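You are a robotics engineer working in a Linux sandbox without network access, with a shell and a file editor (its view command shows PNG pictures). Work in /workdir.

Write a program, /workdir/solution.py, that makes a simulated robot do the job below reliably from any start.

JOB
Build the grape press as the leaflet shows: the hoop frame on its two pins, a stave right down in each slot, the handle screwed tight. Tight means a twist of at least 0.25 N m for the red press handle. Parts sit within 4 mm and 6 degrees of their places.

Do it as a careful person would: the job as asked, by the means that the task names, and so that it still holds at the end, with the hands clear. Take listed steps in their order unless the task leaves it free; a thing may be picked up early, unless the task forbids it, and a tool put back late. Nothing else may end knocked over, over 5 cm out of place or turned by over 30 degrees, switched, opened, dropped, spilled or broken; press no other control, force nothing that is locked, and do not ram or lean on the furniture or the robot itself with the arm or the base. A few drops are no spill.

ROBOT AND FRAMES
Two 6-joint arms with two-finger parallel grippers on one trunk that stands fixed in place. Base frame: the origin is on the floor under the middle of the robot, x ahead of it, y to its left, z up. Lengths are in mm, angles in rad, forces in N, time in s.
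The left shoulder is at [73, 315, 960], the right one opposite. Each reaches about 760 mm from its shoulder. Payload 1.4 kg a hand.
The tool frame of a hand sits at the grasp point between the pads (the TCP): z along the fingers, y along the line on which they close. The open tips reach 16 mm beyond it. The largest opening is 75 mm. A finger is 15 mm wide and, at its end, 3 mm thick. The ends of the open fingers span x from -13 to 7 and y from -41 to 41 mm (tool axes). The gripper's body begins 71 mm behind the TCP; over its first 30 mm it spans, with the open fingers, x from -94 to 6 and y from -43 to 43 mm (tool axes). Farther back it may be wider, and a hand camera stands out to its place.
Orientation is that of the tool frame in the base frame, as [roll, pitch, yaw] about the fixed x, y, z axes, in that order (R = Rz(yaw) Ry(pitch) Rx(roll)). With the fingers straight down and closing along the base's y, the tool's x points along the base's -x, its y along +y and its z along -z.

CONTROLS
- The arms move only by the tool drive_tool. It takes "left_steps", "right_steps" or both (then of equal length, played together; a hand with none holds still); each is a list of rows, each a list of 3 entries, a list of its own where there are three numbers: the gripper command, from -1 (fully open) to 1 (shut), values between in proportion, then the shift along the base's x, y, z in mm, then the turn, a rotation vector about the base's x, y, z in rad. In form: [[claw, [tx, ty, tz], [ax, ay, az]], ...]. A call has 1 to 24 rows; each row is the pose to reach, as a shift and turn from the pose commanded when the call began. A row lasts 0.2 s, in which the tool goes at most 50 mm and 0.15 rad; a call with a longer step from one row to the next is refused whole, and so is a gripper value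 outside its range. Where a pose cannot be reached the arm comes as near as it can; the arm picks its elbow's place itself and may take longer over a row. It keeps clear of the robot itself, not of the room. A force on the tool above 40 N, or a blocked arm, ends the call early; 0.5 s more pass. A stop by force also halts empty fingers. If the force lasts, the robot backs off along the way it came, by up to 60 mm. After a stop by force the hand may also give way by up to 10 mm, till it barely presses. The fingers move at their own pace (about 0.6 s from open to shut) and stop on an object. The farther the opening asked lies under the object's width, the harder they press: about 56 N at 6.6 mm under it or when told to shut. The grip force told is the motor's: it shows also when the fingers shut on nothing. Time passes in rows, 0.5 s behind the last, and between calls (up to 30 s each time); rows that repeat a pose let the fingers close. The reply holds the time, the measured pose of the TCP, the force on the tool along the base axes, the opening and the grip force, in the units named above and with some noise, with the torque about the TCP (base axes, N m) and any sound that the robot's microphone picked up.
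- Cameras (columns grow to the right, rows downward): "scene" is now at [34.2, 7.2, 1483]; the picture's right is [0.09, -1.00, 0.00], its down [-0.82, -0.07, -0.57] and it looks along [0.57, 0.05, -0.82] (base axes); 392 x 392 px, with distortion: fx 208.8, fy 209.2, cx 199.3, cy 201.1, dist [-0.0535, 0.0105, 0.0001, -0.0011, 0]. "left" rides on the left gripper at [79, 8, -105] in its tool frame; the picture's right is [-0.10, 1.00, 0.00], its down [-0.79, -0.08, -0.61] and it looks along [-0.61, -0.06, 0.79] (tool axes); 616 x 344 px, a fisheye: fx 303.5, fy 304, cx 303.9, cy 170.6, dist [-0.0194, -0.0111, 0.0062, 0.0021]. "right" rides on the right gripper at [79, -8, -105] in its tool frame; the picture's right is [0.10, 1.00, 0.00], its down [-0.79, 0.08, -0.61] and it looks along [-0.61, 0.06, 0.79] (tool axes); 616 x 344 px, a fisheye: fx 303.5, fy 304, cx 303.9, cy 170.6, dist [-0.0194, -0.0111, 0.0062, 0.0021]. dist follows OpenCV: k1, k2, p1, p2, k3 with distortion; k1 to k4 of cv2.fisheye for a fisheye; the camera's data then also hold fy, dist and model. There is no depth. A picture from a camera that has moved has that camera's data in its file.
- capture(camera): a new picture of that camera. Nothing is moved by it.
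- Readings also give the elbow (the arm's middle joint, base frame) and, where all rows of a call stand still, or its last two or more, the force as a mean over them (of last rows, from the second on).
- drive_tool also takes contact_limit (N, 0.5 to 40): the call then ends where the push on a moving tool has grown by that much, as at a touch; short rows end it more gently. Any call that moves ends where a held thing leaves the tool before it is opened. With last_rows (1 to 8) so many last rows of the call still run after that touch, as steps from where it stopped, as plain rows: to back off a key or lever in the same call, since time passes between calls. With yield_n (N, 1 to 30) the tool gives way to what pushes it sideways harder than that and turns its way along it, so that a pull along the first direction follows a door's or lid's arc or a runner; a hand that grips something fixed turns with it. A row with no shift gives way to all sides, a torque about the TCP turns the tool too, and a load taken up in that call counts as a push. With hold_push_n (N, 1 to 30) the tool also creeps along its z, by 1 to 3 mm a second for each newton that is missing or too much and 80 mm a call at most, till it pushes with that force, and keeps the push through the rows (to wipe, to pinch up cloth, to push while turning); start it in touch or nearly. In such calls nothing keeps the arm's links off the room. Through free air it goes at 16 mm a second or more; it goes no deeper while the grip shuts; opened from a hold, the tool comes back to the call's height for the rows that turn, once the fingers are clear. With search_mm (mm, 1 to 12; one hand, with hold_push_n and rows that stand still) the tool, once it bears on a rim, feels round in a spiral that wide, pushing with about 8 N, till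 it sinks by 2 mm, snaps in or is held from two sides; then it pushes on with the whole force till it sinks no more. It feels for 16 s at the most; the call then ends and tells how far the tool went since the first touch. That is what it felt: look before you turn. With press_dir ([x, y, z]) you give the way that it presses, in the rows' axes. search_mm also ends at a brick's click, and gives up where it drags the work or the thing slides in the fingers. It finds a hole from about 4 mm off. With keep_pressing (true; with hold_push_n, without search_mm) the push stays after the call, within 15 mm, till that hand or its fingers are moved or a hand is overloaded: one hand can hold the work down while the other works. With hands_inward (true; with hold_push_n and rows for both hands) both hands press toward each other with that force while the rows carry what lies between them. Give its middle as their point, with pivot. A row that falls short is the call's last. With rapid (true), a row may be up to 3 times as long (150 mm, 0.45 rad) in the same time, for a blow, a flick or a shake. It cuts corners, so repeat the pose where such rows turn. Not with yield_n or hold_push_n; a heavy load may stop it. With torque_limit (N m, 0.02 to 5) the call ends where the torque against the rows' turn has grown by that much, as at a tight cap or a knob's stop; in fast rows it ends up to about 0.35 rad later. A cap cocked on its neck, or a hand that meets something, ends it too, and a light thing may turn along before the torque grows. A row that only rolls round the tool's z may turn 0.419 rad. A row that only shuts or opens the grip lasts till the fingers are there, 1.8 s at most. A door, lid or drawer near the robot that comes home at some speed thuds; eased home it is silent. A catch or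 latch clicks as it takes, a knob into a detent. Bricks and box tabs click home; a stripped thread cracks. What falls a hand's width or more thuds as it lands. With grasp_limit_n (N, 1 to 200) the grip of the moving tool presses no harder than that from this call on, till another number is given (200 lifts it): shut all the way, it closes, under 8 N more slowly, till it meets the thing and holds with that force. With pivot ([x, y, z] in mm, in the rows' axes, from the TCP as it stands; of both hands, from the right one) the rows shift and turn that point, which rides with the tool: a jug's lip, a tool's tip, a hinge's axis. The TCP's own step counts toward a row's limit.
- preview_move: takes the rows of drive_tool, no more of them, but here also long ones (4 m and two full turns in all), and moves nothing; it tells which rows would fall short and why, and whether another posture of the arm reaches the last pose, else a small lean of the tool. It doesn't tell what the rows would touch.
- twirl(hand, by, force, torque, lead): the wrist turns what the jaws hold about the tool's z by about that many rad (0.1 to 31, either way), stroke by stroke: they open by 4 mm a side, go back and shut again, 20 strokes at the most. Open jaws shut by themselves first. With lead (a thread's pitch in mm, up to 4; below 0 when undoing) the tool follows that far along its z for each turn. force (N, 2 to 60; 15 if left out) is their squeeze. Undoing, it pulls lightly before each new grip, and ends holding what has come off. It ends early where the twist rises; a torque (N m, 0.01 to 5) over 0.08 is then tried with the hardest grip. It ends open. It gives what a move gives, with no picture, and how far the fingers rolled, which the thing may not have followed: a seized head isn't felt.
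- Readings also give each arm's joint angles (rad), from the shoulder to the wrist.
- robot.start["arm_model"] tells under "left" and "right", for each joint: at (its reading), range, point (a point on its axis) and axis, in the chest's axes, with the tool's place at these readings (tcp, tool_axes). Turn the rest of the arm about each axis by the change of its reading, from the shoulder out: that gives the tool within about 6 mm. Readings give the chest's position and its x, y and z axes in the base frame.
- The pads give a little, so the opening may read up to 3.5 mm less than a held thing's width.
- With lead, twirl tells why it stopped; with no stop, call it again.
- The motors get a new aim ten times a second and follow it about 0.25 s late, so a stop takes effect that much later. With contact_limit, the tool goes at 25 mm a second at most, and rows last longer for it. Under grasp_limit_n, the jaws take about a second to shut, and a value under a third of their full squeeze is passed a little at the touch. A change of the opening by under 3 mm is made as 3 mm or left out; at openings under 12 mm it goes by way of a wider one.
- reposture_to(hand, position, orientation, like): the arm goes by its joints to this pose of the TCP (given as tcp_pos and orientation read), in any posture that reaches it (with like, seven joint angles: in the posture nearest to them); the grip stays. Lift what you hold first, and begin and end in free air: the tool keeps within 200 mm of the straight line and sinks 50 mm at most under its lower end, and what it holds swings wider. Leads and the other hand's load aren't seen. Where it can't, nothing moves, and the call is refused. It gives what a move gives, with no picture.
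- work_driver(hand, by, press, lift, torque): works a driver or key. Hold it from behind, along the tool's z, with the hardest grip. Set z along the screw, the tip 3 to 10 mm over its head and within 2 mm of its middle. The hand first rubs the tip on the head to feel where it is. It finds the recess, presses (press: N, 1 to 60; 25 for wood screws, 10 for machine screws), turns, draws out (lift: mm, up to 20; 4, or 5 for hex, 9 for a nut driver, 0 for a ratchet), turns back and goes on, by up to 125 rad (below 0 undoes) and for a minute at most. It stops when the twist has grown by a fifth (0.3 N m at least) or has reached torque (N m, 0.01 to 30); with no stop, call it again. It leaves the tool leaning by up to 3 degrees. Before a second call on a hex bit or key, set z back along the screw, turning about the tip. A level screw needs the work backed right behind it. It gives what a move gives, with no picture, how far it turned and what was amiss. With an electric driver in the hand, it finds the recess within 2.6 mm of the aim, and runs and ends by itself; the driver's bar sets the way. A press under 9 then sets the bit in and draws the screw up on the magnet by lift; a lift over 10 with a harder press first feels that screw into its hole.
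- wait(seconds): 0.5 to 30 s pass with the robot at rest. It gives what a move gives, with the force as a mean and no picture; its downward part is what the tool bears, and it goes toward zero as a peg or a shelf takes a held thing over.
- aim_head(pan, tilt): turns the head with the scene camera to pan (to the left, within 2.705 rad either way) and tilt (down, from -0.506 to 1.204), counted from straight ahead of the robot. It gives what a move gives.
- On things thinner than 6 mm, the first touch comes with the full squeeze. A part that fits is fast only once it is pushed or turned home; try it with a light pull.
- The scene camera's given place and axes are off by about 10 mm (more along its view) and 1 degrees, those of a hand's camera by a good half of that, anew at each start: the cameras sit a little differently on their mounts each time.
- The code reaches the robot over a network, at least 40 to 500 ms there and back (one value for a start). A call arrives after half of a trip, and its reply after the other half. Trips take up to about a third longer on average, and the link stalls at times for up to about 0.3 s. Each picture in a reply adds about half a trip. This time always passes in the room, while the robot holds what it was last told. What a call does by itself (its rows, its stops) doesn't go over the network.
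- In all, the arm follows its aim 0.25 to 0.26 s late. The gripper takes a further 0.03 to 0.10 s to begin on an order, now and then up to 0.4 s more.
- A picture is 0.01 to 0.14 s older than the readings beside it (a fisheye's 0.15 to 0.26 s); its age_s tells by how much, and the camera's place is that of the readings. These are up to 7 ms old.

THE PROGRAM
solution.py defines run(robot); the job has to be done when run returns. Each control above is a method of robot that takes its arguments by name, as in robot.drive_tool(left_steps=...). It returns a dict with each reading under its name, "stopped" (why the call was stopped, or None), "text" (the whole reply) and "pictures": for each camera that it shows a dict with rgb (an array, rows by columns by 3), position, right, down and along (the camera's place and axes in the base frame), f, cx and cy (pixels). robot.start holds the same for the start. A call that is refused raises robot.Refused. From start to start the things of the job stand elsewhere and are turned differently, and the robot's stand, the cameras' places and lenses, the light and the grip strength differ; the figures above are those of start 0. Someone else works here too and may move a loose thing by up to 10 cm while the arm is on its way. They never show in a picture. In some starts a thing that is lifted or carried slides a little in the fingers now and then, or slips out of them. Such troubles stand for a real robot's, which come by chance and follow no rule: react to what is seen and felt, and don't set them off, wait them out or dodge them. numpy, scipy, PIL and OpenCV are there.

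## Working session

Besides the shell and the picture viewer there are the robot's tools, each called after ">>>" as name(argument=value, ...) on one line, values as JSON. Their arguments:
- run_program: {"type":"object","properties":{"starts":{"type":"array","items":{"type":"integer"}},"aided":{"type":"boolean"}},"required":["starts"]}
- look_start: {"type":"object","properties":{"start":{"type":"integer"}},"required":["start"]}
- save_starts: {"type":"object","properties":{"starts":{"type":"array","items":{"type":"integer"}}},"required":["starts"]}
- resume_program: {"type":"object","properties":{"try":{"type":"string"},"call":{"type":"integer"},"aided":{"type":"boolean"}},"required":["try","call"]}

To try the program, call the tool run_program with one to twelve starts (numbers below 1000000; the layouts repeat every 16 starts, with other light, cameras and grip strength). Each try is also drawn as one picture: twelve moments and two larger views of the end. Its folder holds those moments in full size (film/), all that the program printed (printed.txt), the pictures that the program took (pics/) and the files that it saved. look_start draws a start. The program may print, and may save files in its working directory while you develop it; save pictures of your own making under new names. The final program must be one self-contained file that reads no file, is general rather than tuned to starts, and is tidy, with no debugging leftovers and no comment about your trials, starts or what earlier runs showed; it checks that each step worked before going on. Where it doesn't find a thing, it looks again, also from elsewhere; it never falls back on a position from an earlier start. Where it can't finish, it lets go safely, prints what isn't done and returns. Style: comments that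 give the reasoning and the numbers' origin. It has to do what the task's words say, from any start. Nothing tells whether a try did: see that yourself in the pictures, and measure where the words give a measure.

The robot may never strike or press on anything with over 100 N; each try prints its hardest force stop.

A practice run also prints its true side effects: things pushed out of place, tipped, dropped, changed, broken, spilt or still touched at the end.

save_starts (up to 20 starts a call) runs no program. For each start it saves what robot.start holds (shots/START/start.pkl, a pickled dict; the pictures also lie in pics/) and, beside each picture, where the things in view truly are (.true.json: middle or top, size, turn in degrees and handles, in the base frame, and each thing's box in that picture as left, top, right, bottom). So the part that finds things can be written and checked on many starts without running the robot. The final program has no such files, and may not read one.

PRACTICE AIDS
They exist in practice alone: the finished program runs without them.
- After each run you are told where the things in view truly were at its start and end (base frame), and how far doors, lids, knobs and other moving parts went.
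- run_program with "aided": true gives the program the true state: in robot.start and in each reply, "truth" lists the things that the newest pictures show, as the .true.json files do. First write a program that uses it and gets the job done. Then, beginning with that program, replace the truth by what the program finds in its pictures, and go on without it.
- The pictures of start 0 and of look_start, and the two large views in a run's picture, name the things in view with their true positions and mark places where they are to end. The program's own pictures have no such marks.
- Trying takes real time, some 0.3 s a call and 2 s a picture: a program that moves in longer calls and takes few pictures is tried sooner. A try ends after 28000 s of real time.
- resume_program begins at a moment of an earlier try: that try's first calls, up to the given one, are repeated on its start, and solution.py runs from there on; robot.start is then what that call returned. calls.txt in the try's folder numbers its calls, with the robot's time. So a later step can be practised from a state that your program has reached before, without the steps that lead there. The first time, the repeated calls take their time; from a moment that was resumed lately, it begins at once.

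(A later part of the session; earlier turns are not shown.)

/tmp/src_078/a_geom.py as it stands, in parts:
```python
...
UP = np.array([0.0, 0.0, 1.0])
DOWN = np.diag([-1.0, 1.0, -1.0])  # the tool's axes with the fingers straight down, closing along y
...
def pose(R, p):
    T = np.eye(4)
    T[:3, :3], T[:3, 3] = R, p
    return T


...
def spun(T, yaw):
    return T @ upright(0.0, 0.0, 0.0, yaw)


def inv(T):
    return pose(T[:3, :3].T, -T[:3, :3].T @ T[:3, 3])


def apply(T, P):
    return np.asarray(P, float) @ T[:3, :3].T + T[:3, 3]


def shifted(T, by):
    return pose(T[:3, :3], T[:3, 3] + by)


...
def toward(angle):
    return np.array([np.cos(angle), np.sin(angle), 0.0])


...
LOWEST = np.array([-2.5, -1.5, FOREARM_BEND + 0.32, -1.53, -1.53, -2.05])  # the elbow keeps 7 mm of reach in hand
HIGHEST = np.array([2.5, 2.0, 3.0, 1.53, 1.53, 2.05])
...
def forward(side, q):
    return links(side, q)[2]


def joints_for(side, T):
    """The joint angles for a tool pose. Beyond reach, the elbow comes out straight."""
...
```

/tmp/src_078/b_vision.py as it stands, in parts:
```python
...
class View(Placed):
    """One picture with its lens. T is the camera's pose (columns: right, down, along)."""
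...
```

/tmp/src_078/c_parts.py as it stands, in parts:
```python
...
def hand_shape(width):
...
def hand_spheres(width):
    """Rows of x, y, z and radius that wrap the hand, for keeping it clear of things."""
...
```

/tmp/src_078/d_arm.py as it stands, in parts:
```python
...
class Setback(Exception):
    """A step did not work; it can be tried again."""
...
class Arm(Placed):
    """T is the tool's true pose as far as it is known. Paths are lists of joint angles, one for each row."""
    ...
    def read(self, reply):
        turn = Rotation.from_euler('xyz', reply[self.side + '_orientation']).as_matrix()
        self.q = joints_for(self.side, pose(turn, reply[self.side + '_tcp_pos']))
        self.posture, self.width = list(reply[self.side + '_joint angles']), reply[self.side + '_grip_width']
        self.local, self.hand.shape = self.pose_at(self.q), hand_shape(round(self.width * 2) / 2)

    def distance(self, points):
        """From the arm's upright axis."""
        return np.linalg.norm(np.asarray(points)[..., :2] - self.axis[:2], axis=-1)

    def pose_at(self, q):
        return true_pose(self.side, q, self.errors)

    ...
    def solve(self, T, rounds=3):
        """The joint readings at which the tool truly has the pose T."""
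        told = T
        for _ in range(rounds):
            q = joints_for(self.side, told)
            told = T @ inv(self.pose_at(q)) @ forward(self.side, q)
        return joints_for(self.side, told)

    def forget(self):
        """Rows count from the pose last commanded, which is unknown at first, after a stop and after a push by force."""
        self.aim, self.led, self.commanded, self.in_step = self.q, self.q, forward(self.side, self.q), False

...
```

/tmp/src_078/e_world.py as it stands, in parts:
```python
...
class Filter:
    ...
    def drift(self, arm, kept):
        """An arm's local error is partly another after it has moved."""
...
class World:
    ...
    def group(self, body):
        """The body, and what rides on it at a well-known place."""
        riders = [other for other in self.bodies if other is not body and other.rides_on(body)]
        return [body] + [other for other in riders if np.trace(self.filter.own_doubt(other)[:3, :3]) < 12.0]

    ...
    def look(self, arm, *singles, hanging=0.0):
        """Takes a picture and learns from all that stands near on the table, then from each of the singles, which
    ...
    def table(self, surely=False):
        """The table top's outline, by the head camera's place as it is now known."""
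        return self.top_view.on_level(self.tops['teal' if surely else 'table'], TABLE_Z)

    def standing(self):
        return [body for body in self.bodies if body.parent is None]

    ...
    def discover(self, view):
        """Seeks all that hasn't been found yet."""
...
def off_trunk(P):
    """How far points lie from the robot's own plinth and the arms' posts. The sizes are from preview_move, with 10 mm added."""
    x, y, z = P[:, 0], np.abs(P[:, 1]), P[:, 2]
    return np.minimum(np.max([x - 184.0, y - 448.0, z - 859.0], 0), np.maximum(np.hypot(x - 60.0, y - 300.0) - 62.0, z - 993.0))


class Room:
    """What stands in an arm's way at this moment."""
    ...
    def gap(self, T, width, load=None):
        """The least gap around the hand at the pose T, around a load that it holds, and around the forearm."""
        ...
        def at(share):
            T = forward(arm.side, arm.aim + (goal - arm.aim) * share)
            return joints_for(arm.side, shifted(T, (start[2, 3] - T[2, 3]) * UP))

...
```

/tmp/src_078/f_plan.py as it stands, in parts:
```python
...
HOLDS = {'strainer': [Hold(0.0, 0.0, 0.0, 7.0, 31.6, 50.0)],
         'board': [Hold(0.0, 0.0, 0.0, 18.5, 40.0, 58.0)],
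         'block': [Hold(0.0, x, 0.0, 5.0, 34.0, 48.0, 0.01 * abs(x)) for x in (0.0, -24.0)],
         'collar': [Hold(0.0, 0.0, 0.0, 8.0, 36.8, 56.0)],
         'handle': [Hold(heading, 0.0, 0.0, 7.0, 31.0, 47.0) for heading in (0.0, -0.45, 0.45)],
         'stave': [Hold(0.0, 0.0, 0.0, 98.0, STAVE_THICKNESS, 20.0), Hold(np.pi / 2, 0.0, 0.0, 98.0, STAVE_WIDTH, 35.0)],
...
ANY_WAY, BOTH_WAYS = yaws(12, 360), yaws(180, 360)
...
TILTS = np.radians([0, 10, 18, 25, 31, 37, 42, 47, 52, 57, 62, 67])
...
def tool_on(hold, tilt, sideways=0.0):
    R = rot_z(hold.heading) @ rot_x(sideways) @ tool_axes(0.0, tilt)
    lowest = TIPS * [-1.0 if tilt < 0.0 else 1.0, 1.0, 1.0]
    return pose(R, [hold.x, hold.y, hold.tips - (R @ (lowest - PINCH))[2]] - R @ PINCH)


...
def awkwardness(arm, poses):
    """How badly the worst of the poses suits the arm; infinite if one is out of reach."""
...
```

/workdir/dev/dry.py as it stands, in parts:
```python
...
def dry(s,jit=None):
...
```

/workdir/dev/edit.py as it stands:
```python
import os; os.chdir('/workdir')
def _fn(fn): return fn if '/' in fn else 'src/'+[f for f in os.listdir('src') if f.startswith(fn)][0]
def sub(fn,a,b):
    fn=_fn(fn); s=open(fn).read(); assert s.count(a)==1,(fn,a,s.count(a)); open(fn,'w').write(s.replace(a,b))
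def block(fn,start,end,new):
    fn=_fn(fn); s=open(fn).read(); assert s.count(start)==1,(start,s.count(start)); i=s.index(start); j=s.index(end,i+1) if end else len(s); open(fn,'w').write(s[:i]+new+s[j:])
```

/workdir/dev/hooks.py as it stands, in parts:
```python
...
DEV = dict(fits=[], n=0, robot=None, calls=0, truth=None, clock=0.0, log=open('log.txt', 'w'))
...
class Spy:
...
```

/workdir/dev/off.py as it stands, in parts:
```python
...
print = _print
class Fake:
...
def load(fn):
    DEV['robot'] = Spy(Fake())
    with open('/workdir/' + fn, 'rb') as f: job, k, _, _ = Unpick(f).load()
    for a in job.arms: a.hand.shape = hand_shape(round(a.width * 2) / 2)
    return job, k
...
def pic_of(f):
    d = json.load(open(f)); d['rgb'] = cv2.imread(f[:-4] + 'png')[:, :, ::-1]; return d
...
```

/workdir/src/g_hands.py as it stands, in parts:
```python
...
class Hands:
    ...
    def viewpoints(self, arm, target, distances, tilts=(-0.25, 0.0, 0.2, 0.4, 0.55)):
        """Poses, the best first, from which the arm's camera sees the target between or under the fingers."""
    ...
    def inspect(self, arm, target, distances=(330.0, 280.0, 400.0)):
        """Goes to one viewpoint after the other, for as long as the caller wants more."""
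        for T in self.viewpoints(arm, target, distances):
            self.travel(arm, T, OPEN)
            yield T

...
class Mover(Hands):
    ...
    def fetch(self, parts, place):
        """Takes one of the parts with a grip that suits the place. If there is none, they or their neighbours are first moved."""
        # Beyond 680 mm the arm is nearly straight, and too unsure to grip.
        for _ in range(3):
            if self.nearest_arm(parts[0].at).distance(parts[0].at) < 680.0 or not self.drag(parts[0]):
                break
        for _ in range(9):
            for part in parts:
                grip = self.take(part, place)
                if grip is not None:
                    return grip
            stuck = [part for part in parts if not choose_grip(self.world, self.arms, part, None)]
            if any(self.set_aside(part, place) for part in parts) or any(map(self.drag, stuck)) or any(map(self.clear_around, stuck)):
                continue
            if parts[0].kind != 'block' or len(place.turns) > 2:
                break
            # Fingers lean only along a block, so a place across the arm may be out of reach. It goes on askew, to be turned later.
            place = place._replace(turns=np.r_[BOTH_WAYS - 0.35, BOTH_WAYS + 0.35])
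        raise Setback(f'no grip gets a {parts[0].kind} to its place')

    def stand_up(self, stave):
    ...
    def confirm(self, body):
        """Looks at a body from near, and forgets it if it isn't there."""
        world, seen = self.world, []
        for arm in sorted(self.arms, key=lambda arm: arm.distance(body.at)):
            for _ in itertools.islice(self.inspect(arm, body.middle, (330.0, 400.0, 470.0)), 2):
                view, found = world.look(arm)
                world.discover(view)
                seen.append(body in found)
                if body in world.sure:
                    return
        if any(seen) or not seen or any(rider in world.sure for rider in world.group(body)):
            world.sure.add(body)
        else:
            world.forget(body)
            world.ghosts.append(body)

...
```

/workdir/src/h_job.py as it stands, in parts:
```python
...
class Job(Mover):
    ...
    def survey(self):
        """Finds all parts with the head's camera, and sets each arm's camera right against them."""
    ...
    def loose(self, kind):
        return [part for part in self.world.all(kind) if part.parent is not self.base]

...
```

```bash
cd /workdir && awk '/===== 6/{f=1} f' runs/081_start265/log.txt | cut -c1-170 | head -14; cat > /tmp/t2.py <<'E'
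exec(open('/workdir/dev/off.py').read())
job,_=load('runs/081_start265/ck06.pkl'); w=job.world
for b in w.standing(): print(b.kind,b.at.round(1),np.degrees(b.yaw).round(1))
bl=job.loose('block')[0]; arm=job.arms[1]; print(arm.errors.round(3))
room=Room(w,arm,ignore=[bl,*w.arms])
for hold in HOLDS['block']:
  for turn in BOTH_WAYS:
    for tilt in (*-TILTS[6:0:-1],*TILTS[:6]):
        G=tool_on(hold,tilt); P=[shifted(spun(bl.T,turn)@G,l*UP) for l in (0,25,55)]
        sp=hand_spheres(48)
        rd=[forward('right',arm.solve(T)) for T in P]
        print(hold.x,round(turn,1),round(np.degrees(tilt)),'awk %.2f'%awkwardness(arm,P),'gap',np.round([room.gap(T,48) for T in P],0),'trunk',np.round([np.min(off_trunk(apply(T,sp[:,:3]))-sp[:,3]) for T in P]),'read',np.round([np.min(off_trunk(apply(T,sp[:,:3]))-sp[:,3]) for T in rd]),arm.solve(P[0]).round(2))
print(LOWEST,HIGHEST)
E
python /tmp/t2.py
```

```text
 325.2 c127 ===== 6 block 3
 325.2 c127 grip block right hold [ 0.  0.  0.  5. 34. 48.  0.] tilt 10 turns 0 180 0.1s
 339.6 c129   settle right 2 at [ 114.5 -514.2  817.1] miss [-0.6 -1.9 -0.1] [-5.3 -5.  -1.8] lag [-6.7  1.5 -3.8 -2.5  2.9  3.2]
 339.6 c130 look 34 right bloc:1.00/129(0.9,0.1) coll:0.93/89(0.8,0.1)
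 343.3 c131   settle right 1 at [ 113.5 -516.5  783.7] miss [0.2 0.2 0.3] [-1.9  1.6  0.2] lag [ 3.1 -2.4  1.3 -0.7 -2.1 -2.7]
 343.3 c132 look 35 right bloc:0.98/129(0.7,0.1) coll:0.94/89(0.7,0.1)
 346.4 c133   settle right 1 at [ 114.6 -519.4  784.9] miss [-1.4  3.3 -0.9] [ 6.8  2.  -0.4] lag [-1.7 -2.6  8.5  1.4  0.1  1.2]
 348.2 c134   slide [ -0.  -0. -22.] short [-0.1  1.  -0.2] F [0.2, -1.1, 0.7] lag [ 1.6 -0.6  2.4 -1.7 -1.3 -9.1]
 349.9 c135   grip 0.0 -> 33.3 at [ 113.3 -516.6  761.7]
 352.1 c136   slide [ 0.  0. 55.] short [-0.4  1.1  0.3] F [-1.4, 0.2, -1.0] lag [-0.7 -7.2  5.9 -0.6  0.4  1.7]
 352.1 c137 look 36 right coll:0.99/89(0.5,0.2) bloc:0.95/101(0.5,0.4)
 362.0 c140   settle right 2 at [ 412.2 -421.2  953.2] miss [-0.9  0.8 -1.5] [ 3.7 -0.1 -2.7] lag [-0.9 -2.   8.4 -5.8  3.3 -2. ]
 362.0 c141 look 37 right base:0.82/287(0.6,0.1) rack:0.94/192(0.1,0.0) fram:0.63/276(0.3,0.1) bloc:0.84/103(0.1,0.2)
 365.8 c142   settle right 1 at [ 411.3 -420.9  951. ] miss [0.2 0.4 0.7] [-0.6 -2.1 -2.5] lag [ 1.3 -1.8 -0.1 -0.7 -0.3 -3.7]
base [ 413.7 -418.3  739.9] -135.3
rack [ 535.7 -114.1  740.2] 47.8
frame [ 640.  -269.5  740. ] 6.7
collar [ 177.2 -637.3  739.8] 8.8
block [ 116.8 -515.8  740. ] 7.6
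handle [  16.7 -715.5  740. ] 109.8
[-0.   0.  -0.   0.  -0.  -0.1  0.   0.   0.   0.9  1.6  0.  -0.4 -0.4 -3.4  0.  -0.   0.   5.   1.2 -2.7 -0.  -0.  -0.  -0.2  0.2 -0.5 -0.  -0.   0. ]
0.0 0.0 -42 awk 0.13 gap [2. 5. 7.] trunk [5. 5. 7.] read [ 8.  8. 10.] [-0.8  0.8  2.1  0.7 -0.6  0.8]
0.0 0.0 -37 awk 0.13 gap [5. 6. 7.] trunk [6. 6. 7.] read [9. 9. 9.] [-0.8  0.7  2.2  0.6 -0.5  0.9]
0.0 0.0 -31 awk 0.12 gap [5. 6. 7.] trunk [6. 6. 7.] read [ 9.  9. 10.] [-0.8  0.6  2.3  0.5 -0.5  1. ]
0.0 0.0 -25 awk 0.12 gap [5. 6. 9.] trunk [6. 6. 9.] read [ 9.  9. 10.] [-0.9  0.5  2.3  0.5 -0.4  1. ]
0.0 0.0 -18 awk 0.12 gap [5. 7. 8.] trunk [5. 7. 8.] read [ 9.  9. 13.] [-0.9  0.5  2.4  0.4 -0.3  1.1]
0.0 0.0 -10 awk 0.12 gap [ 5.  8. 11.] trunk [ 5.  8. 11.] read [ 7. 10. 13.] [-1.   0.4  2.5  0.3 -0.2  1.2]
0.0 0.0 0 awk 0.14 gap [ 5.  9. 11.] trunk [ 5.  9. 11.] read [ 8. 11. 15.] [-1.1  0.3  2.5  0.3 -0.   1.3]
0.0 0.0 10 awk 0.18 gap [ 5. 12. 16.] trunk [ 9. 12. 16.] read [13. 15. 20.] [-1.3  0.2  2.5  0.3  0.1  1.5]
0.0 0.0 18 awk 0.22 gap [ 5. 13. 19.] trunk [12. 13. 19.] read [15. 18. 23.] [-1.4  0.2  2.6  0.3  0.3  1.6]
0.0 0.0 25 awk 0.27 gap [ 5. 15. 21.] trunk [15. 15. 21.] read [17. 19. 26.] [-1.5  0.2  2.5  0.3  0.4  1.7]
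0.0 0.0 31 awk 0.41 gap [ 5. 17. 22.] trunk [16. 17. 22.] read [19. 21. 28.] [-1.6  0.3  2.5  0.4  0.5  1.8]
0.0 0.0 37 awk 0.73 gap [ 5. 18. 23.] trunk [18. 18. 23.] read [20. 22. 29.] [-1.6  0.3  2.5  0.4  0.6  1.9]
0.0 3.1 -42 awk 0.16 gap [ 2. 25. 25.] trunk [26. 26. 26.] read [29. 29. 29.] [-1.9  0.7  2.3  0.5  0.6 -0.9]
0.0 3.1 -37 awk 0.15 gap [ 5. 25. 25.] trunk [26. 26. 26.] read [28. 28. 29.] [-1.9  0.6  2.4  0.5  0.6 -0.9]
0.0 3.1 -31 awk 0.14 gap [ 5. 24. 25.] trunk [24. 24. 25.] read [27. 27. 29.] [-1.9  0.5  2.4  0.4  0.5 -1. ]
0.0 3.1 -25 awk 0.14 gap [ 5. 23. 24.] trunk [23. 23. 24.] read [26. 26. 29.] [-1.8  0.5  2.5  0.3  0.4 -1.1]
0.0 3.1 -18 awk 0.14 gap [ 5. 22. 23.] trunk [21. 22. 23.] read [25. 25. 29.] [-1.8  0.4  2.5  0.3  0.3 -1.2]
0.0 3.1 -10 awk 0.14 gap [ 5. 21. 22.] trunk [19. 21. 22.] read [23. 25. 28.] [-1.7  0.3  2.5  0.3  0.2 -1.3]
0.0 3.1 0 awk 0.16 gap [ 5. 18. 21.] trunk [16. 18. 21.] read [21. 23. 27.] [-1.5  0.2  2.6  0.3  0.  -1.4]
0.0 3.1 10 awk 0.20 gap [ 5. 16. 19.] trunk [14. 16. 19.] read [18. 21. 25.] [-1.4  0.2  2.6  0.3 -0.2 -1.6]
0.0 3.1 18 awk 0.25 gap [ 5. 14. 18.] trunk [11. 14. 18.] read [16. 19. 23.] [-1.3  0.2  2.5  0.4 -0.3 -1.7]
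0.0 3.1 25 awk 0.44 gap [ 5. 13. 17.] trunk [10. 13. 17.] read [14. 17. 22.] [-1.2  0.3  2.5  0.4 -0.4 -1.8]
0.0 3.1 31 awk 0.76 gap [ 5. 11. 16.] trunk [ 8. 11. 16.] read [12. 16. 21.] [-1.1  0.3  2.5  0.5 -0.5 -1.9]
0.0 3.1 37 awk 1.26 gap [ 5.  9. 15.] trunk [ 7.  9. 15.] read [10. 10. 17.] [-1.1  0.4  2.4  0.6 -0.6 -2. ]
-24.0 0.0 -42 awk 0.16 gap [2. 5. 5.] trunk [5. 5. 5.] read [7. 7. 7.] [-0.9  0.8  2.2  0.6 -0.6  0.9]
-24.0 0.0 -37 awk 0.15 gap [5. 5. 7.] trunk [5. 5. 7.] read [8. 8. 8.] [-0.9  0.7  2.3  0.5 -0.6  1. ]
-24.0 0.0 -31 awk 0.14 gap [5. 5. 7.] trunk [5. 5. 7.] read [8. 8. 9.] [-0.9  0.6  2.4  0.5 -0.5  1. ]
-24.0 0.0 -25 awk 0.14 gap [5. 5. 7.] trunk [5. 5. 7.] read [7. 7. 9.] [-1.   0.5  2.4  0.4 -0.4  1.1]
-24.0 0.0 -18 awk 0.14 gap [5. 5. 9.] trunk [5. 5. 9.] read [ 7.  7. 11.] [-1.   0.4  2.5  0.4 -0.3  1.2]
-24.0 0.0 -10 awk 0.14 gap [ 5.  8. 12.] trunk [ 6.  8. 12.] read [ 9. 12. 14.] [-1.1  0.3  2.5  0.3 -0.2  1.3]
-24.0 0.0 0 awk 0.16 gap [ 5. 12. 14.] trunk [ 8. 12. 14.] read [12. 14. 19.] [-1.2  0.3  2.5  0.3 -0.   1.4]
-24.0 0.0 10 awk 0.20 gap [ 5. 15. 19.] trunk [13. 15. 19.] read [16. 19. 22.] [-1.4  0.2  2.6  0.3  0.1  1.6]
-24.0 0.0 18 awk 0.25 gap [ 5. 17. 21.] trunk [15. 17. 21.] read [19. 21. 27.] [-1.5  0.2  2.5  0.3  0.3  1.7]
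-24.0 0.0 25 awk 0.44 gap [ 5. 18. 23.] trunk [17. 18. 23.] read [20. 23. 28.] [-1.6  0.2  2.5  0.4  0.4  1.8]
-24.0 0.0 31 awk 0.76 gap [ 5. 19. 25.] trunk [19. 19. 25.] read [22. 24. 30.] [-1.7  0.3  2.5  0.4  0.5  1.9]
-24.0 0.0 37 awk 1.25 gap [ 5. 22. 25.] trunk [21. 22. 26.] read [23. 25. 31.] [-1.7  0.3  2.5  0.5  0.6  2. ]
-24.0 3.1 -42 awk 0.19 gap [ 2. 23. 23.] trunk [23. 23. 23.] read [26. 26. 27.] [-1.9  0.7  2.4  0.4  0.7 -1. ]
-24.0 3.1 -37 awk 0.18 gap [ 5. 22. 23.] trunk [22. 22. 23.] read [25. 25. 26.] [-1.8  0.6  2.4  0.4  0.6 -1. ]
-24.0 3.1 -31 awk 0.17 gap [ 5. 21. 22.] trunk [21. 21. 22.] read [24. 24. 26.] [-1.8  0.5  2.5  0.3  0.5 -1.1]
-24.0 3.1 -25 awk 0.16 gap [ 5. 20. 21.] trunk [20. 20. 21.] read [23. 23. 26.] [-1.7  0.4  2.5  0.3  0.4 -1.2]
-24.0 3.1 -18 awk 0.16 gap [ 5. 19. 20.] trunk [18. 19. 20.] read [21. 23. 25.] [-1.6  0.4  2.5  0.3  0.3 -1.3]
-24.0 3.1 -10 awk 0.16 gap [ 5. 17. 19.] trunk [16. 17. 19.] read [20. 22. 25.] [-1.6  0.3  2.6  0.2  0.2 -1.4]
-24.0 3.1 0 awk 0.19 gap [ 5. 15. 18.] trunk [13. 15. 18.] read [17. 20. 23.] [-1.4  0.2  2.6  0.3  0.  -1.5]
-24.0 3.1 10 awk 0.23 gap [ 5. 13. 16.] trunk [10. 13. 16.] read [14. 17. 22.] [-1.3  0.2  2.5  0.3 -0.2 -1.7]
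-24.0 3.1 18 awk 0.41 gap [ 5. 11. 15.] trunk [ 8. 11. 15.] read [12. 15. 20.] [-1.2  0.3  2.5  0.4 -0.3 -1.8]
-24.0 3.1 25 awk 0.77 gap [ 5.  9. 14.] trunk [ 6.  9. 14.] read [10. 13. 18.] [-1.1  0.3  2.5  0.5 -0.4 -1.9]
-24.0 3.1 31 awk 1.24 gap [ 5.  8. 13.] trunk [ 5.  8. 13.] read [ 8. 12. 17.] [-1.   0.4  2.4  0.6 -0.5 -2. ]
-24.0 3.1 37 awk inf gap [ 5.  7. 12.] trunk [ 5.  7. 12.] read [ 6. 10. 16.] [-1.   0.4  2.4  0.7 -0.6 -2.1]
[-2.5 -1.5  0.6 -1.5 -1.5 -2. ] [2.5 2.  3.  1.5 1.5 2. ]
```

```bash
cd /workdir && awk '/===== 2/{exit} {print}' runs/081_start265/log.txt | grep -v settle | cut -c1-200; ls runs/080_start265/pics/*.png | head -40 | xargs -n1 basename | tr '\n' ' '; echo; ls runs/081_start265/pics/*.png | head -40 | xargs -n1 basename | tr '\n' ' '; cat dev/sheet.py; cat dev/off.py; cat runs/080_start265/pics/160_right.json
```

```text
   0.0 c0 ===== 0 survey
  13.8 c6   locate base True [0. 0.] -> [ 410.1 -413.6] yaw -135
  13.8 c6   locate rack True [0. 0.] -> [ 532.3 -115.8] yaw 47
  13.8 c6   locate frame True [0. 0.] -> [ 637.1 -268.7] yaw 8
  13.8 c6   locate board True [0. 0.] -> [ 274.5 -780.3] yaw 0
  13.8 c6   locate strainer True [0. 0.] -> [ 369.6 -651.9] yaw -0
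  13.8 c6   locate block True [0. 0.] -> [ 247.6 -548.7] yaw 120
  13.8 c6   locate block True [0. 0.] -> [ 246.8 -322.4] yaw 39
  13.8 c6   locate block False [0. 0.] -> [0. 0.] yaw 0
  13.8 c6   locate collar True [0. 0.] -> [ 180.6 -632. ] yaw 0
  13.8 c6   locate handle False [0. 0.] -> [0. 0.] yaw 0
  37.5 c9   orient base True -136 -> -136 0.54 vs 0.03 0.9s
  37.5 c9 look 1 left hand:0.97(8.1) rack:0.80/1083(20.5,2.9) base:0.86/527(4.3,1.4) fram:0.55/786(2.0,1.1) bloc:0.96/156(0.4,0.3) bloc:0.97/163(4.5,1.1) base:0.89/527(1.5,0.1)
  37.5 c9   locate block False [0. 0.] -> [0. 0.] yaw 0
  37.5 c9   locate handle False [0. 0.] -> [0. 0.] yaw 0
  59.2 c14 look 2 right hand:0.94(3.2) base:0.89/510(16.4,4.5) rack:0.84/1482(1.9,0.2) fram:0.55/512(1.0,0.5) bloc:1.00/129(1.8,0.1) stra:0.90/198(2.5,1.3) boar:0.98/280(3.0,5.4) coll:0.97/77(4.3,6.9)
  59.2 c14   locate block False [0. 0.] -> [0. 0.] yaw 0
  59.2 c14   locate handle True [0. 0.] -> [ 541.  -708.4] yaw 164
  68.2 c16   locate handle False [ 540.6 -708.8] -> [ 540.6 -708.8] yaw 164
  68.2 c16 look 3 right hand:0.96(0.1) fram:0.64/239(4.5,0.1) stra:1.00/39(3.6,0.4) !handl:0.18/149(0.0,0.0) boar:0.94/144(0.9,0.1)
  68.2 c16   locate block False [0. 0.] -> [0. 0.] yaw 0
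  74.7 c18   locate handle False [ 540.6 -708.6] -> [ 540.6 -708.6] yaw 164
  74.7 c18 look 4 right hand:0.95(0.1) stra:0.91/154(2.0,0.6) !handl:0.14/147(0.0,0.0) boar:0.96/279(1.0,0.2)
  74.7 c18   locate block False [0. 0.] -> [0. 0.] yaw 0
  81.4 c20 look 5 right hand:0.96(0.0) base:0.91/399(1.2,0.3) fram:0.48/353(0.5,0.1) bloc:0.97/163(0.5,0.1) stra:0.75/199(0.2,0.1) boar:0.96/278(0.5,0.3) coll:1.00/41(0.8,0.3)
  81.4 c20   locate block False [0. 0.] -> [0. 0.] yaw 0
  81.4 c20   locate handle False [0. 0.] -> [0. 0.] yaw 0
  81.4 c21   locate block False [0. 0.] -> [0. 0.] yaw 0
  81.4 c21   locate handle False [0. 0.] -> [0. 0.] yaw 0
  91.4 c23 look 6 right hand:0.96(0.0) bloc:0.96/164(3.4,0.3) stra:0.88/198(0.7,1.2) boar:0.99/214(0.6,0.3) coll:0.90/90(0.5,0.2)
  91.4 c23   locate block True [0. 0.] -> [ 116.9 -515.4] yaw 8
  91.4 c23   locate handle False [0. 0.] -> [0. 0.] yaw 0
  91.4 c24   locate handle False [0. 0.] -> [0. 0.] yaw 0
 100.0 c26 look 7 right hand:0.96(0.0) bloc:0.90/86(1.0,0.1) bloc:0.95/164(0.5,0.0) stra:0.89/66(0.3,0.2) boar:0.98/278(0.6,0.1) coll:0.92/91(0.3,0.0)
 100.0 c26   locate handle False [0. 0.] -> [0. 0.] yaw 0
 110.2 c29 look 8 right hand:0.96(0.0) base:0.99/253(0.9,0.1) fram:0.56/717(0.2,0.1) stra:0.88/197(0.3,0.1) boar:0.97/278(0.3,0.2)
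 110.2 c29   locate handle False [0. 0.] -> [0. 0.] yaw 0
 110.2 c30   locate handle False [0. 0.] -> [0. 0.] yaw 0
 118.7 c32 look 9 right hand:0.97(0.0) boar:0.96/272(0.8,0.1) stra:0.89/198(0.3,0.2)
 118.7 c32   locate handle False [0. 0.] -> [0. 0.] yaw 0
 118.7 c33   locate handle True [0. 0.] -> [  18.6 -713.6] yaw 109
 126.8 c35 look 10 right hand:0.96(0.0) handl:0.91/149(3.3,0.5) bloc:0.98/44(0.5,0.0) boar:0.98/279(0.4,0.2) stra:0.84/170(0.2,0.3) coll:0.96/89(0.2,0.0)
 126.8 c35 ===== 1 base
000_left.png 000_right.png 000_scene.png 008_scene.png 012_left.png 020_right.png 023_right.png 026_right.png 029_right.png 032_right.png 033_scene.png 036_right.png 037_scene.png 040_right.png 041_scene.png 044_right.png 045_scene.png 047_right.png 050_right.png 052_right.png 055_right.png 061_right.png 066_right.png 074_right.png 078_right.png 080_right.png 086_right.png 091_right.png 101_right.png 103_right.png 106_right.png 111_right.png 117_right.png 125_right.png 126_right.png 130_right.png 132_right.png 139_right.png 143_right.png 152_right.png 
000_left.png 000_right.png 000_scene.png 008_scene.png 013_left.png 020_right.png 023_right.png 026_right.png 029_right.png 030_scene.png 033_right.png 034_scene.png 037_right.png 041_right.png 042_scene.png 044_right.png 046_scene.png 048_right.png 051_right.png 053_right.png 059_right.png 064_right.png 074_right.png 078_right.png 080_right.png 087_right.png 092_right.png 102_right.png 105_right.png 107_right.png 113_right.png 119_right.png 128_right.png 129_right.png 133_right.png 135_right.png 141_right.png 145_right.png 154_right.png 155_right.png import cv2,glob,numpy as np,sys,os
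# usage: sheet.py run cam from to [scale] [cols]
run,cam=sys.argv[1:3]; a,b=int(sys.argv[3]),int(sys.argv[4]); sc=float(sys.argv[5]) if len(sys.argv)>5 else 1.5; cols=int(sys.argv[6]) if len(sys.argv)>6 else 2
fs=sorted(glob.glob(f'runs/{run}*/pics/*_{cam}.png'),key=lambda f:int(os.path.basename(f).split('_')[0]))[a:b]
ims=[]
for f in fs:
    im=cv2.imread(f)
    if 'scene' not in f: im=im[::-1,::-1]
    im=cv2.resize(im,None,fx=sc,fy=sc,interpolation=cv2.INTER_CUBIC)
    cv2.putText(im,os.path.basename(f),(5,20),0,0.6,(0,255,255),2); ims.append(im)
while len(ims)%cols: ims.append(ims[0]*0)
cv2.imwrite('dev/m.png',np.vstack([np.hstack(ims[i:i+cols]) for i in range(0,len(ims),cols)]))
print([os.path.basename(f) for f in fs])
# offline: from off import *; job,k = load('runs/018_start7/ck08.pkl')
import os, sys, glob, pickle
os.chdir('/tmp')
_src = ''.join(open(f).read() for f in sorted(glob.glob('/workdir/src/*.py'))) + open('/workdir/dev/hooks.py').read()
exec(compile(_src, 'solution.py', 'exec'), globals())
print = _print
class Fake:
    start = {}; Refused = Exception
def load(fn):
    DEV['robot'] = Spy(Fake())
    with open('/workdir/' + fn, 'rb') as f: job, k, _, _ = Unpick(f).load()
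    for a in job.arms: a.hand.shape = hand_shape(round(a.width * 2) / 2)
    return job, k
import json
def pic_of(f):
    d = json.load(open(f)); d['rgb'] = cv2.imread(f[:-4] + 'png')[:, :, ::-1]; return d
def view_at(job, f, mounts={}):
    """sets the arm to the picture's reading and returns the view"""
    w = job.world; name = f.split('_')[-1][:-5]; v = View(pic_of(f), w.teal.get(name))
    if name != 'scene':
        a = [a for a in job.arms if a.side == name][0]; s = 1 if name == 'left' else -1
        R = np.c_[[-0.10 * s, 1, 0], [-0.79, -0.08 * s, -0.61], [-0.61, -0.06 * s, 0.79]]; u, _, vt = np.linalg.svd(R)
        a.q = joints_for(name, v.given @ inv(mounts.get(name, pose(u @ vt, [79, 8 * s, -105])))); a.local = a.pose_at(a.q)
    v.place(w.eyes[name].T, w.eyes[name]); return v
{"position": [20.8, -531.5, 1021.5], "right": [0.9978, 0.0549, -0.0391], "down": [0.0646, -0.616, 0.7851], "along": [0.0191, -0.7859, -0.6182], "f": 303.5, "cx": 303.9, "cy": 170.6, "fy": 304.0, "dist": [-0.0194, -0.0111, 0.0062, 0.0021], "model": "fisheye", "age_s": 0.245}
```

```bash
cd /workdir && python dev/sheet.py 080_start265 right 1 13 0.9 3
```

```text
['020_right.png', '023_right.png', '026_right.png', '029_right.png', '032_right.png', '036_right.png', '040_right.png', '044_right.png', '047_right.png', '050_right.png', '052_right.png', '055_right.png']
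```

View /workdir/dev/m.png

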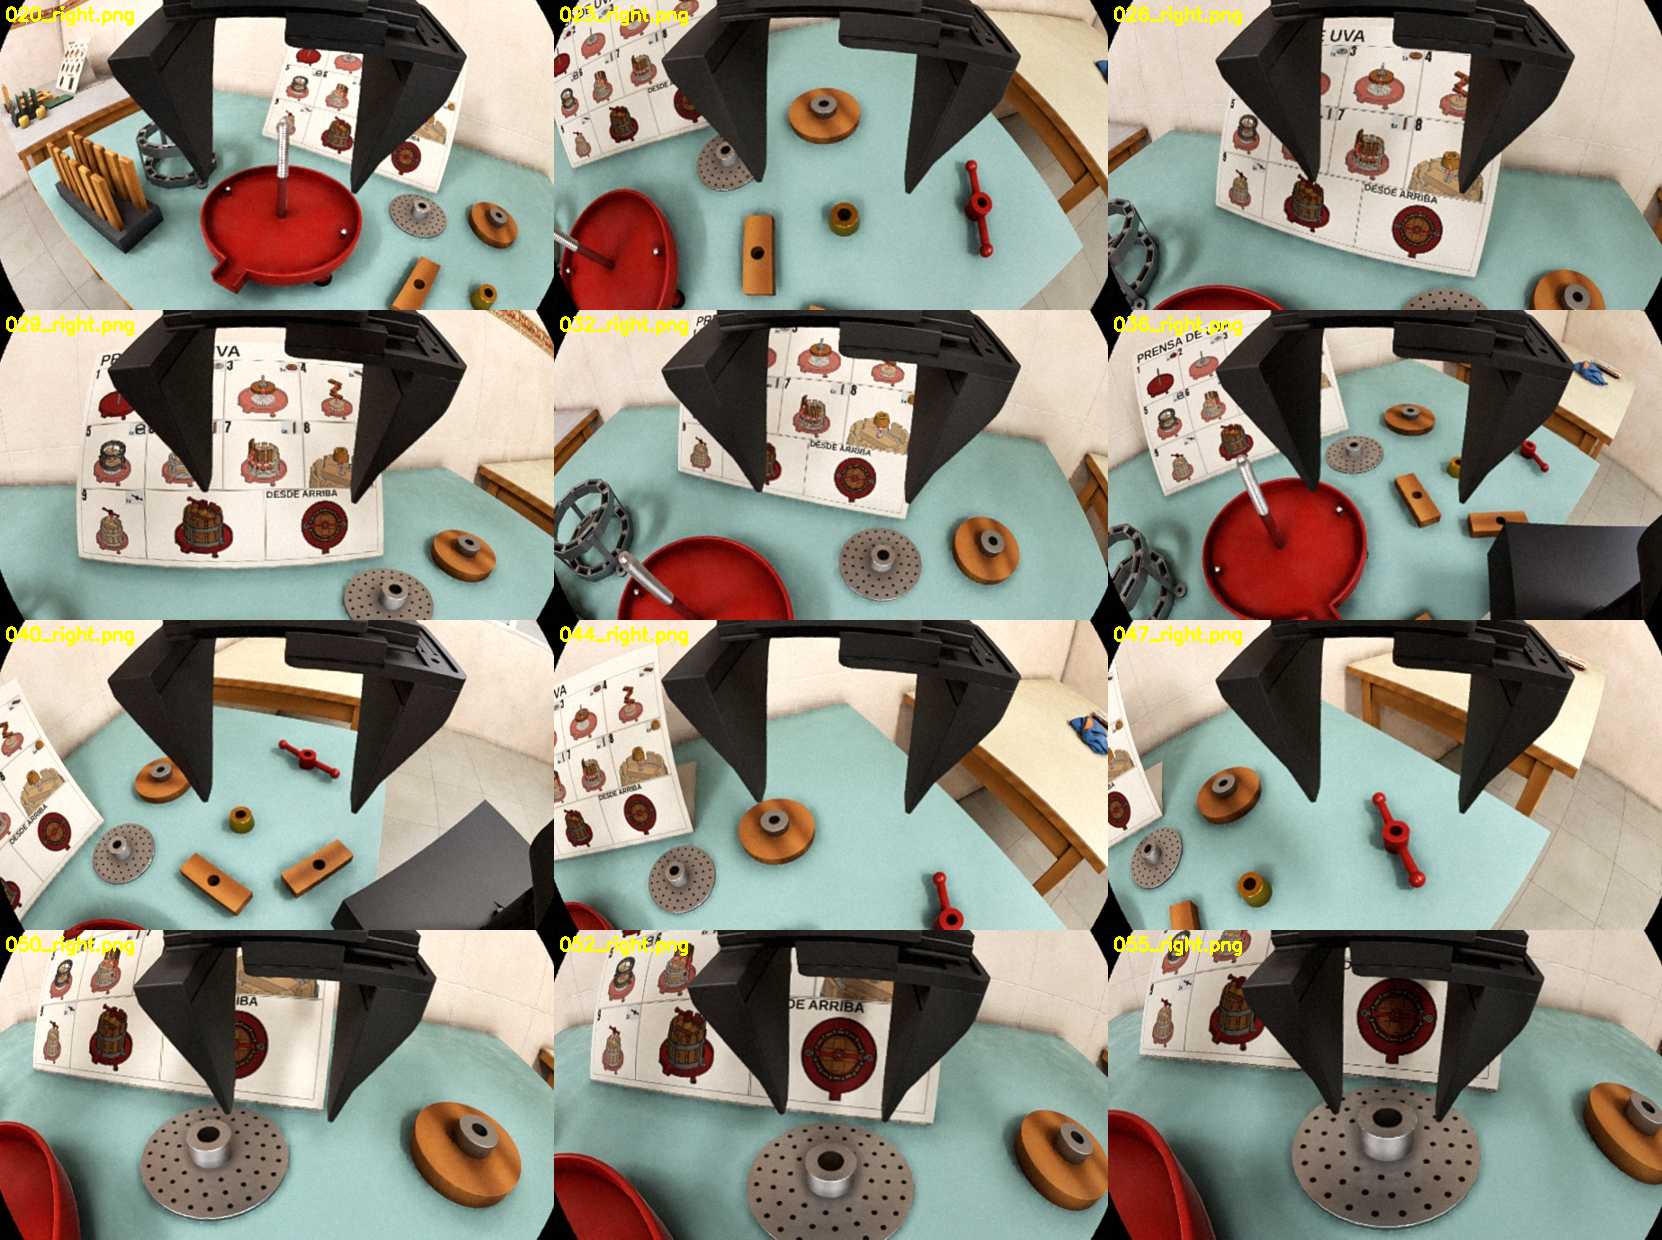

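```bash
cd /workdir && cat > dev/replay.py <<'E'
# replays a run's survey offline on its recorded pictures: python dev/replay.py 080_start265
import sys; sys.path.insert(0,'/workdir/dev')
import off; from off import *
G=off.__dict__
run_=sys.argv[1]; s=int(run_.split('start')[1])
files=sorted(glob.glob(f'/workdir/runs/{run_}/pics/*.json'),key=lambda f:int(os.path.basename(f).split('_')[0]))
files=[f for f in files if 'true' not in f and not os.path.basename(f).startswith('000')]
def mount(name):
    s=1 if name=='left' else -1
    R=np.c_[[-0.10*s,1,0],[-0.79,-0.08*s,-0.61],[-0.61,-0.06*s,0.79]]; u,_,vt=np.linalg.svd(R); return pose(u@vt,[79,8*s,-105])
def send(self,poses):
    before=self.q
    self.commanded=poses[-1]; self.q=self.aim; self.local=self.pose_at(self.q); self.width=(1-self.claw)*37.5
    self.hand.shape=hand_shape(round(self.width*2)/2)
    way=np.linalg.norm(self.q-before)
    if way>0.003: job.world.filter.drift(self,0.9*np.exp(-way/0.8))
Arm.send=send; Arm.resync=lambda s:None; Arm.settle=off._settle; Arm.follow=off._follow
class Done(BaseException): pass
class R:
    start=pickle.load(open(f'/workdir/shots/{s%16}/start.pkl','rb')); Refused=KeyError
    @staticmethod
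    def capture(camera):
        f=files.pop(0); name=f.split('_')[-1][:-5]; print('   ---',os.path.basename(f))
        if name!=camera: print('DIVERGED: wanted',camera); raise Done
        p=pic_of(f)
        if name!='scene':
            a=[a for a in job.arms if a.side==name][0]; q=joints_for(name,View(p,None).given@inv(mount(name)))
            print('   off plan',np.abs(q-a.q).max().round(2)); a.q=a.aim=q; a.local=a.pose_at(q)
        return {'pictures':{name:p}}
G['say']=lambda *a:print(*a)
DEV['robot']=Spy(Fake())
job=Job(R)
try: job.survey()
except Done: pass
for b in job.world.standing(): print(b.kind,b.at.round(),b in job.world.sure,round(b.match,2))
print(job.world.table().round())
E
python dev/replay.py 080_start265 2>&1 | cut -c1-200
```

```text
   --- 008_scene.json
  locate base True [0. 0.] -> [ 410.3 -413.8] yaw -135
  locate rack True [0. 0.] -> [ 532.5 -115.8] yaw 47
  locate frame True [0. 0.] -> [ 637.2 -268.8] yaw 8
  locate board True [0. 0.] -> [ 273.9 -780.2] yaw -0
  locate strainer True [0. 0.] -> [ 369.2 -651.9] yaw 0
  locate block True [0. 0.] -> [ 247.9 -548.8] yaw 120
  locate block True [0. 0.] -> [ 247.  -322.5] yaw 39
  locate block False [0. 0.] -> [0. 0.] yaw 0
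  locate collar False [0. 0.] -> [0. 0.] yaw 0
  locate handle False [0. 0.] -> [0. 0.] yaw 0
   --- 012_left.json
   off plan 0.0
  orient base True -136 -> -136 None 0.8s
look 1 left hand:0.97(7.7) rack:0.80/1094(21.0,2.9) base:0.88/527(4.4,1.4) fram:0.57/780(1.8,0.8) bloc:0.96/158(0.3,0.5) bloc:0.96/163(4.8,1.1) base:0.89/528(1.6,0.2)
  locate block True [0. 0.] -> [ 677.2 -701.4] yaw 127
  locate collar True [0. 0.] -> [ 175.8 -635.2] yaw 0
  locate handle False [0. 0.] -> [0. 0.] yaw 0
   --- 020_right.json
   off plan 0.01
look 2 right hand:0.92(3.2) base:0.87/512(16.4,4.6) rack:0.83/1478(1.1,0.2) fram:0.57/517(1.0,0.2) bloc:1.00/125(1.4,0.1) stra:0.89/198(2.4,0.2) boar:0.98/281(2.9,3.7)
  locate handle True [0. 0.] -> [ 541.3 -708.8] yaw 165
   --- 023_right.json
   off plan 0.01
  locate handle False [ 541.  -708.8] -> [ 541.  -708.8] yaw 165
look 3 right hand:0.95(0.0) base:0.94/249(8.3,0.4) bloc:0.89/164(2.1,0.2) stra:0.86/112(0.7,0.2) boar:0.97/278(1.1,0.9) !handl:0.26/111(0.0,0.0) coll:0.96/91(0.3,4.8)
   --- 026_right.json
   off plan 0.01
  locate handle False [ 541.2 -708.7] -> [ 541.2 -708.7] yaw 165
  locate block False [ 678.9 -699.9] -> [ 678.9 -699.9] yaw 127
look 4 right hand:0.96(0.1) fram:0.64/216(1.7,0.1) stra:1.00/38(2.2,0.1) !handl:0.15/149(0.0,0.0) boar:0.92/144(0.4,0.2) !bloc:0.17/163(0.0,0.0)
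   --- 029_right.json
   off plan 0.0
  locate handle False [ 541.1 -708.7] -> [ 541.1 -708.7] yaw 165
  locate block False [ 678.7 -699.9] -> [ 678.7 -699.9] yaw 127
look 5 right hand:0.95(0.1) stra:0.94/157(0.9,0.4) !handl:0.10/148(0.0,0.0) boar:0.96/278(0.7,0.2) !bloc:0.33/154(0.0,0.0)
   --- 032_right.json
   off plan 0.03
  locate block False [ 678.6 -700. ] -> [ 678.6 -700. ] yaw 127
look 6 right hand:0.93(0.0) base:0.98/252(0.4,0.2) fram:0.58/716(0.2,0.0) stra:0.86/197(0.3,0.1) boar:0.96/278(0.4,0.3) !bloc:0.13/163(0.0,0.0)
  locate handle False [0. 0.] -> [0. 0.] yaw 0
   --- 033_scene.json
  locate handle False [0. 0.] -> [0. 0.] yaw 0
   --- 036_right.json
   off plan 0.04
look 7 right hand:0.95(0.0) base:0.93/398(2.6,0.4) fram:0.46/327(0.3,0.1) bloc:0.96/163(0.5,0.1) stra:0.71>>0.83/198(3.7,0.2) boar:0.96/280(1.4,0.1) coll:1.00/43(0.6,0.0)
  locate handle False [0. 0.] -> [0. 0.] yaw 0
   --- 037_scene.json
  locate handle False [0. 0.] -> [0. 0.] yaw 0
   --- 040_right.json
   off plan 0.03
look 8 right hand:0.96(0.0) bloc:0.95/164(2.8,0.2) stra:0.88/198(1.3,0.7) boar:0.99/220(0.8,0.1) coll:0.93/89(0.2,0.0)
  locate handle False [0. 0.] -> [0. 0.] yaw 0
   --- 041_scene.json
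  locate handle False [0. 0.] -> [0. 0.] yaw 0
   --- 044_right.json
   off plan 0.03
look 9 right hand:0.96(0.0) boar:0.95/274(0.6,0.1) stra:0.88/198(0.8,0.9)
  locate handle False [0. 0.] -> [0. 0.] yaw 0
   --- 045_scene.json
  locate handle True [0. 0.] -> [  19.1 -714.4] yaw 109
   --- 047_right.json
   off plan 0.0
look 10 right hand:0.96(0.0) handl:0.91/149(3.8,0.6) bloc:0.98/47(0.7,0.1) boar:0.98/278(0.4,0.1) stra:0.83/172(0.4,0.2) coll:0.91/91(0.4,0.0)
base [ 414. -418.  740.] True 0.93
rack [ 535. -115.  740.] True 0.83
frame [ 640. -270.  740.] True 0.46
board [ 276. -788.  740.] True 0.98
strainer [ 371. -655.  740.] True 0.83
block [ 247. -552.  740.] True 0.98
block [ 250. -324.  740.] True 0.96
block [ 678. -700.  740.] True 0.13
collar [ 177. -637.  740.] True 0.91
handle [  16. -716.  740.] True 0.91
[[ 1209.  -316.   740.]
 [  948.  -686.   740.]
 [  939.  -697.   740.]
 [  314. -1229.   740.]
 [  299. -1230.   740.]
 [  273. -1209.   740.]
 [  -80.  -858.   740.]
 [ -149.  -786.   740.]
 [ -173.  -760.   740.]
 [ -189.  -742.   740.]
 [ -197.  -722.   740.]
 [   49.  -457.   740.]
 [  708.   180.   740.]
 [  717.   182.   740.]
 [  728.   180.   740.]
 [  752.   159.   740.]
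 [  822.    91.   740.]
 [  868.    45.   740.]
 [ 1155.  -256.   740.]
 [ 1202.  -306.   740.]]
```

```bash
cd /workdir && python - <<'E'
exec(open('/workdir/dev/edit.py').read())
sub('g', '''        """Looks at a body from near, and forgets it if it isn't there."""
        world, seen = self.world, []
        for arm in sorted(self.arms, key=lambda arm: arm.distance(body.at)):
            for _ in itertools.islice(self.inspect(arm, body.middle, (330.0, 400.0, 470.0)), 2):
                view, found = world.look(arm)
                world.discover(view)
                seen.append(body in found)
                if body in world.sure:
                    return
        if any(seen) or not seen or any(rider in world.sure for rider in world.group(body)):
''', '''        """Looks at a body from near, and forgets it unless it is seen. From afar, the leaflet's drawings pass for parts."""
        world, seen = self.world, False
        for arm in sorted(self.arms, key=lambda arm: arm.distance(body.at)):
            for _ in itertools.islice(self.inspect(arm, body.middle, (330.0, 400.0, 470.0, 550.0)), 2):
                view, found = world.look(arm)
                world.discover(view)
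                seen |= body in found
                if body in world.sure:
                    return
        if seen or any(rider in world.sure for rider in world.group(body)):
''')
sub('g', '''        raise Setback(f'no grip gets a {parts[0].kind} to its place')
''', '''        for part in stuck:  # they may have been seen wrongly, and will be sought anew
            self.world.forget(part)
        raise Setback(f'no grip gets a {parts[0].kind} to its place')
''')
E
cat > /tmp/t3.py <<'E'
import sys; sys.path.insert(0,'/workdir/dev')
from dry import *
class Stop(Exception): pass
J=[]
def jit(job):
    J.append(job); raise Stop
for s in range(16):
    try: dry(s,jit)
    except Stop: pass
    job=J[-1]; w=job.world
    for a in job.arms:
        a.aim=a.q=joints_for(a.side,pose(DOWN,a.axis+[150,0,1050])); a.local=a.pose_at(a.q); a.forget()
    print(s,' '.join('%s:%s'%(b.kind[:3],'/'.join(str(sum(len(job.viewpoints(a,b.middle+far*toward(w.ahead),(330.,400.,470.,550.))) for a in job.arms)) for far in (0,100))) for b in w.standing()))
E
python /tmp/t3.py
```

```text
0 rac:10/6 bas:6/2 str:4/3 boa:3/3 blo:8/5 blo:12/10 blo:12/8 col:8/8 fra:5/3 han:12/10
1 rac:8/5 bas:4/1 str:4/1 boa:3/3 blo:8/6 blo:10/8 blo:12/10 col:6/5 fra:3/3 han:10/6
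2 rac:10/10 bas:10/8 str:8/8 boa:6/5 blo:14/12 blo:12/8 blo:12/12 col:10/8 fra:6/5 han:12/10
3 rac:10/6 bas:8/6 str:8/4 boa:5/3 blo:4/3 blo:6/5 blo:10/8 col:10/8 fra:5/3 han:8/5
4 rac:10/8 bas:10/8 str:8/6 boa:6/3 blo:10/8 blo:12/10 blo:14/12 col:12/8 fra:6/5 han:11/10
5 rac:10/8 bas:10/6 str:8/4 boa:3/3 blo:10/8 blo:12/8 blo:12/12 col:12/10 fra:6/3 han:10/10
6 rac:10/10 bas:10/6 str:8/4 boa:6/5 blo:3/3 blo:12/12 blo:10/8 col:10/8 fra:6/5 han:8/6
7 rac:10/10 bas:10/10 str:8/8 boa:8/5 blo:12/10 blo:12/12 blo:12/12 col:10/8 fra:10/6 han:10/10
8 rac:10/10 bas:8/4 str:8/6 boa:5/3 blo:10/8 blo:12/8 blo:12/12 col:8/5 fra:6/5 han:10/6
9 rac:10/8 bas:5/5 str:5/5 boa:5/4 blo:7/7 blo:8/7 blo:5/10 col:7/7 fra:6/3 han:7/7
10 rac:10/8 bas:10/6 str:8/4 boa:3/3 blo:10/8 blo:11/8 blo:12/12 col:8/6 fra:6/3 han:10/8
11 rac:10/8 bas:8/4 str:6/3 boa:3/1 blo:8/6 blo:10/6 blo:10/10 col:5/3 fra:8/4 han:8/5
12 rac:12/10 bas:10/8 str:8/6 boa:5/3 blo:6/6 blo:10/10 blo:14/12 col:5/3 fra:8/6 han:7/5
13 rac:10/10 bas:10/6 str:8/4 boa:6/5 blo:12/8 blo:12/12 blo:14/12 col:11/10 fra:6/5 han:10/10
14 rac:10/10 bas:10/10 str:8/8 boa:6/5 blo:12/12 blo:12/12 blo:10/10 col:10/8 fra:8/6 han:10/10
15 rac:8/5 bas:8/8 str:8/6 boa:5/3 blo:8/8 blo:10/8 blo:12/12 col:12/10 fra:5/3 han:10/10
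```

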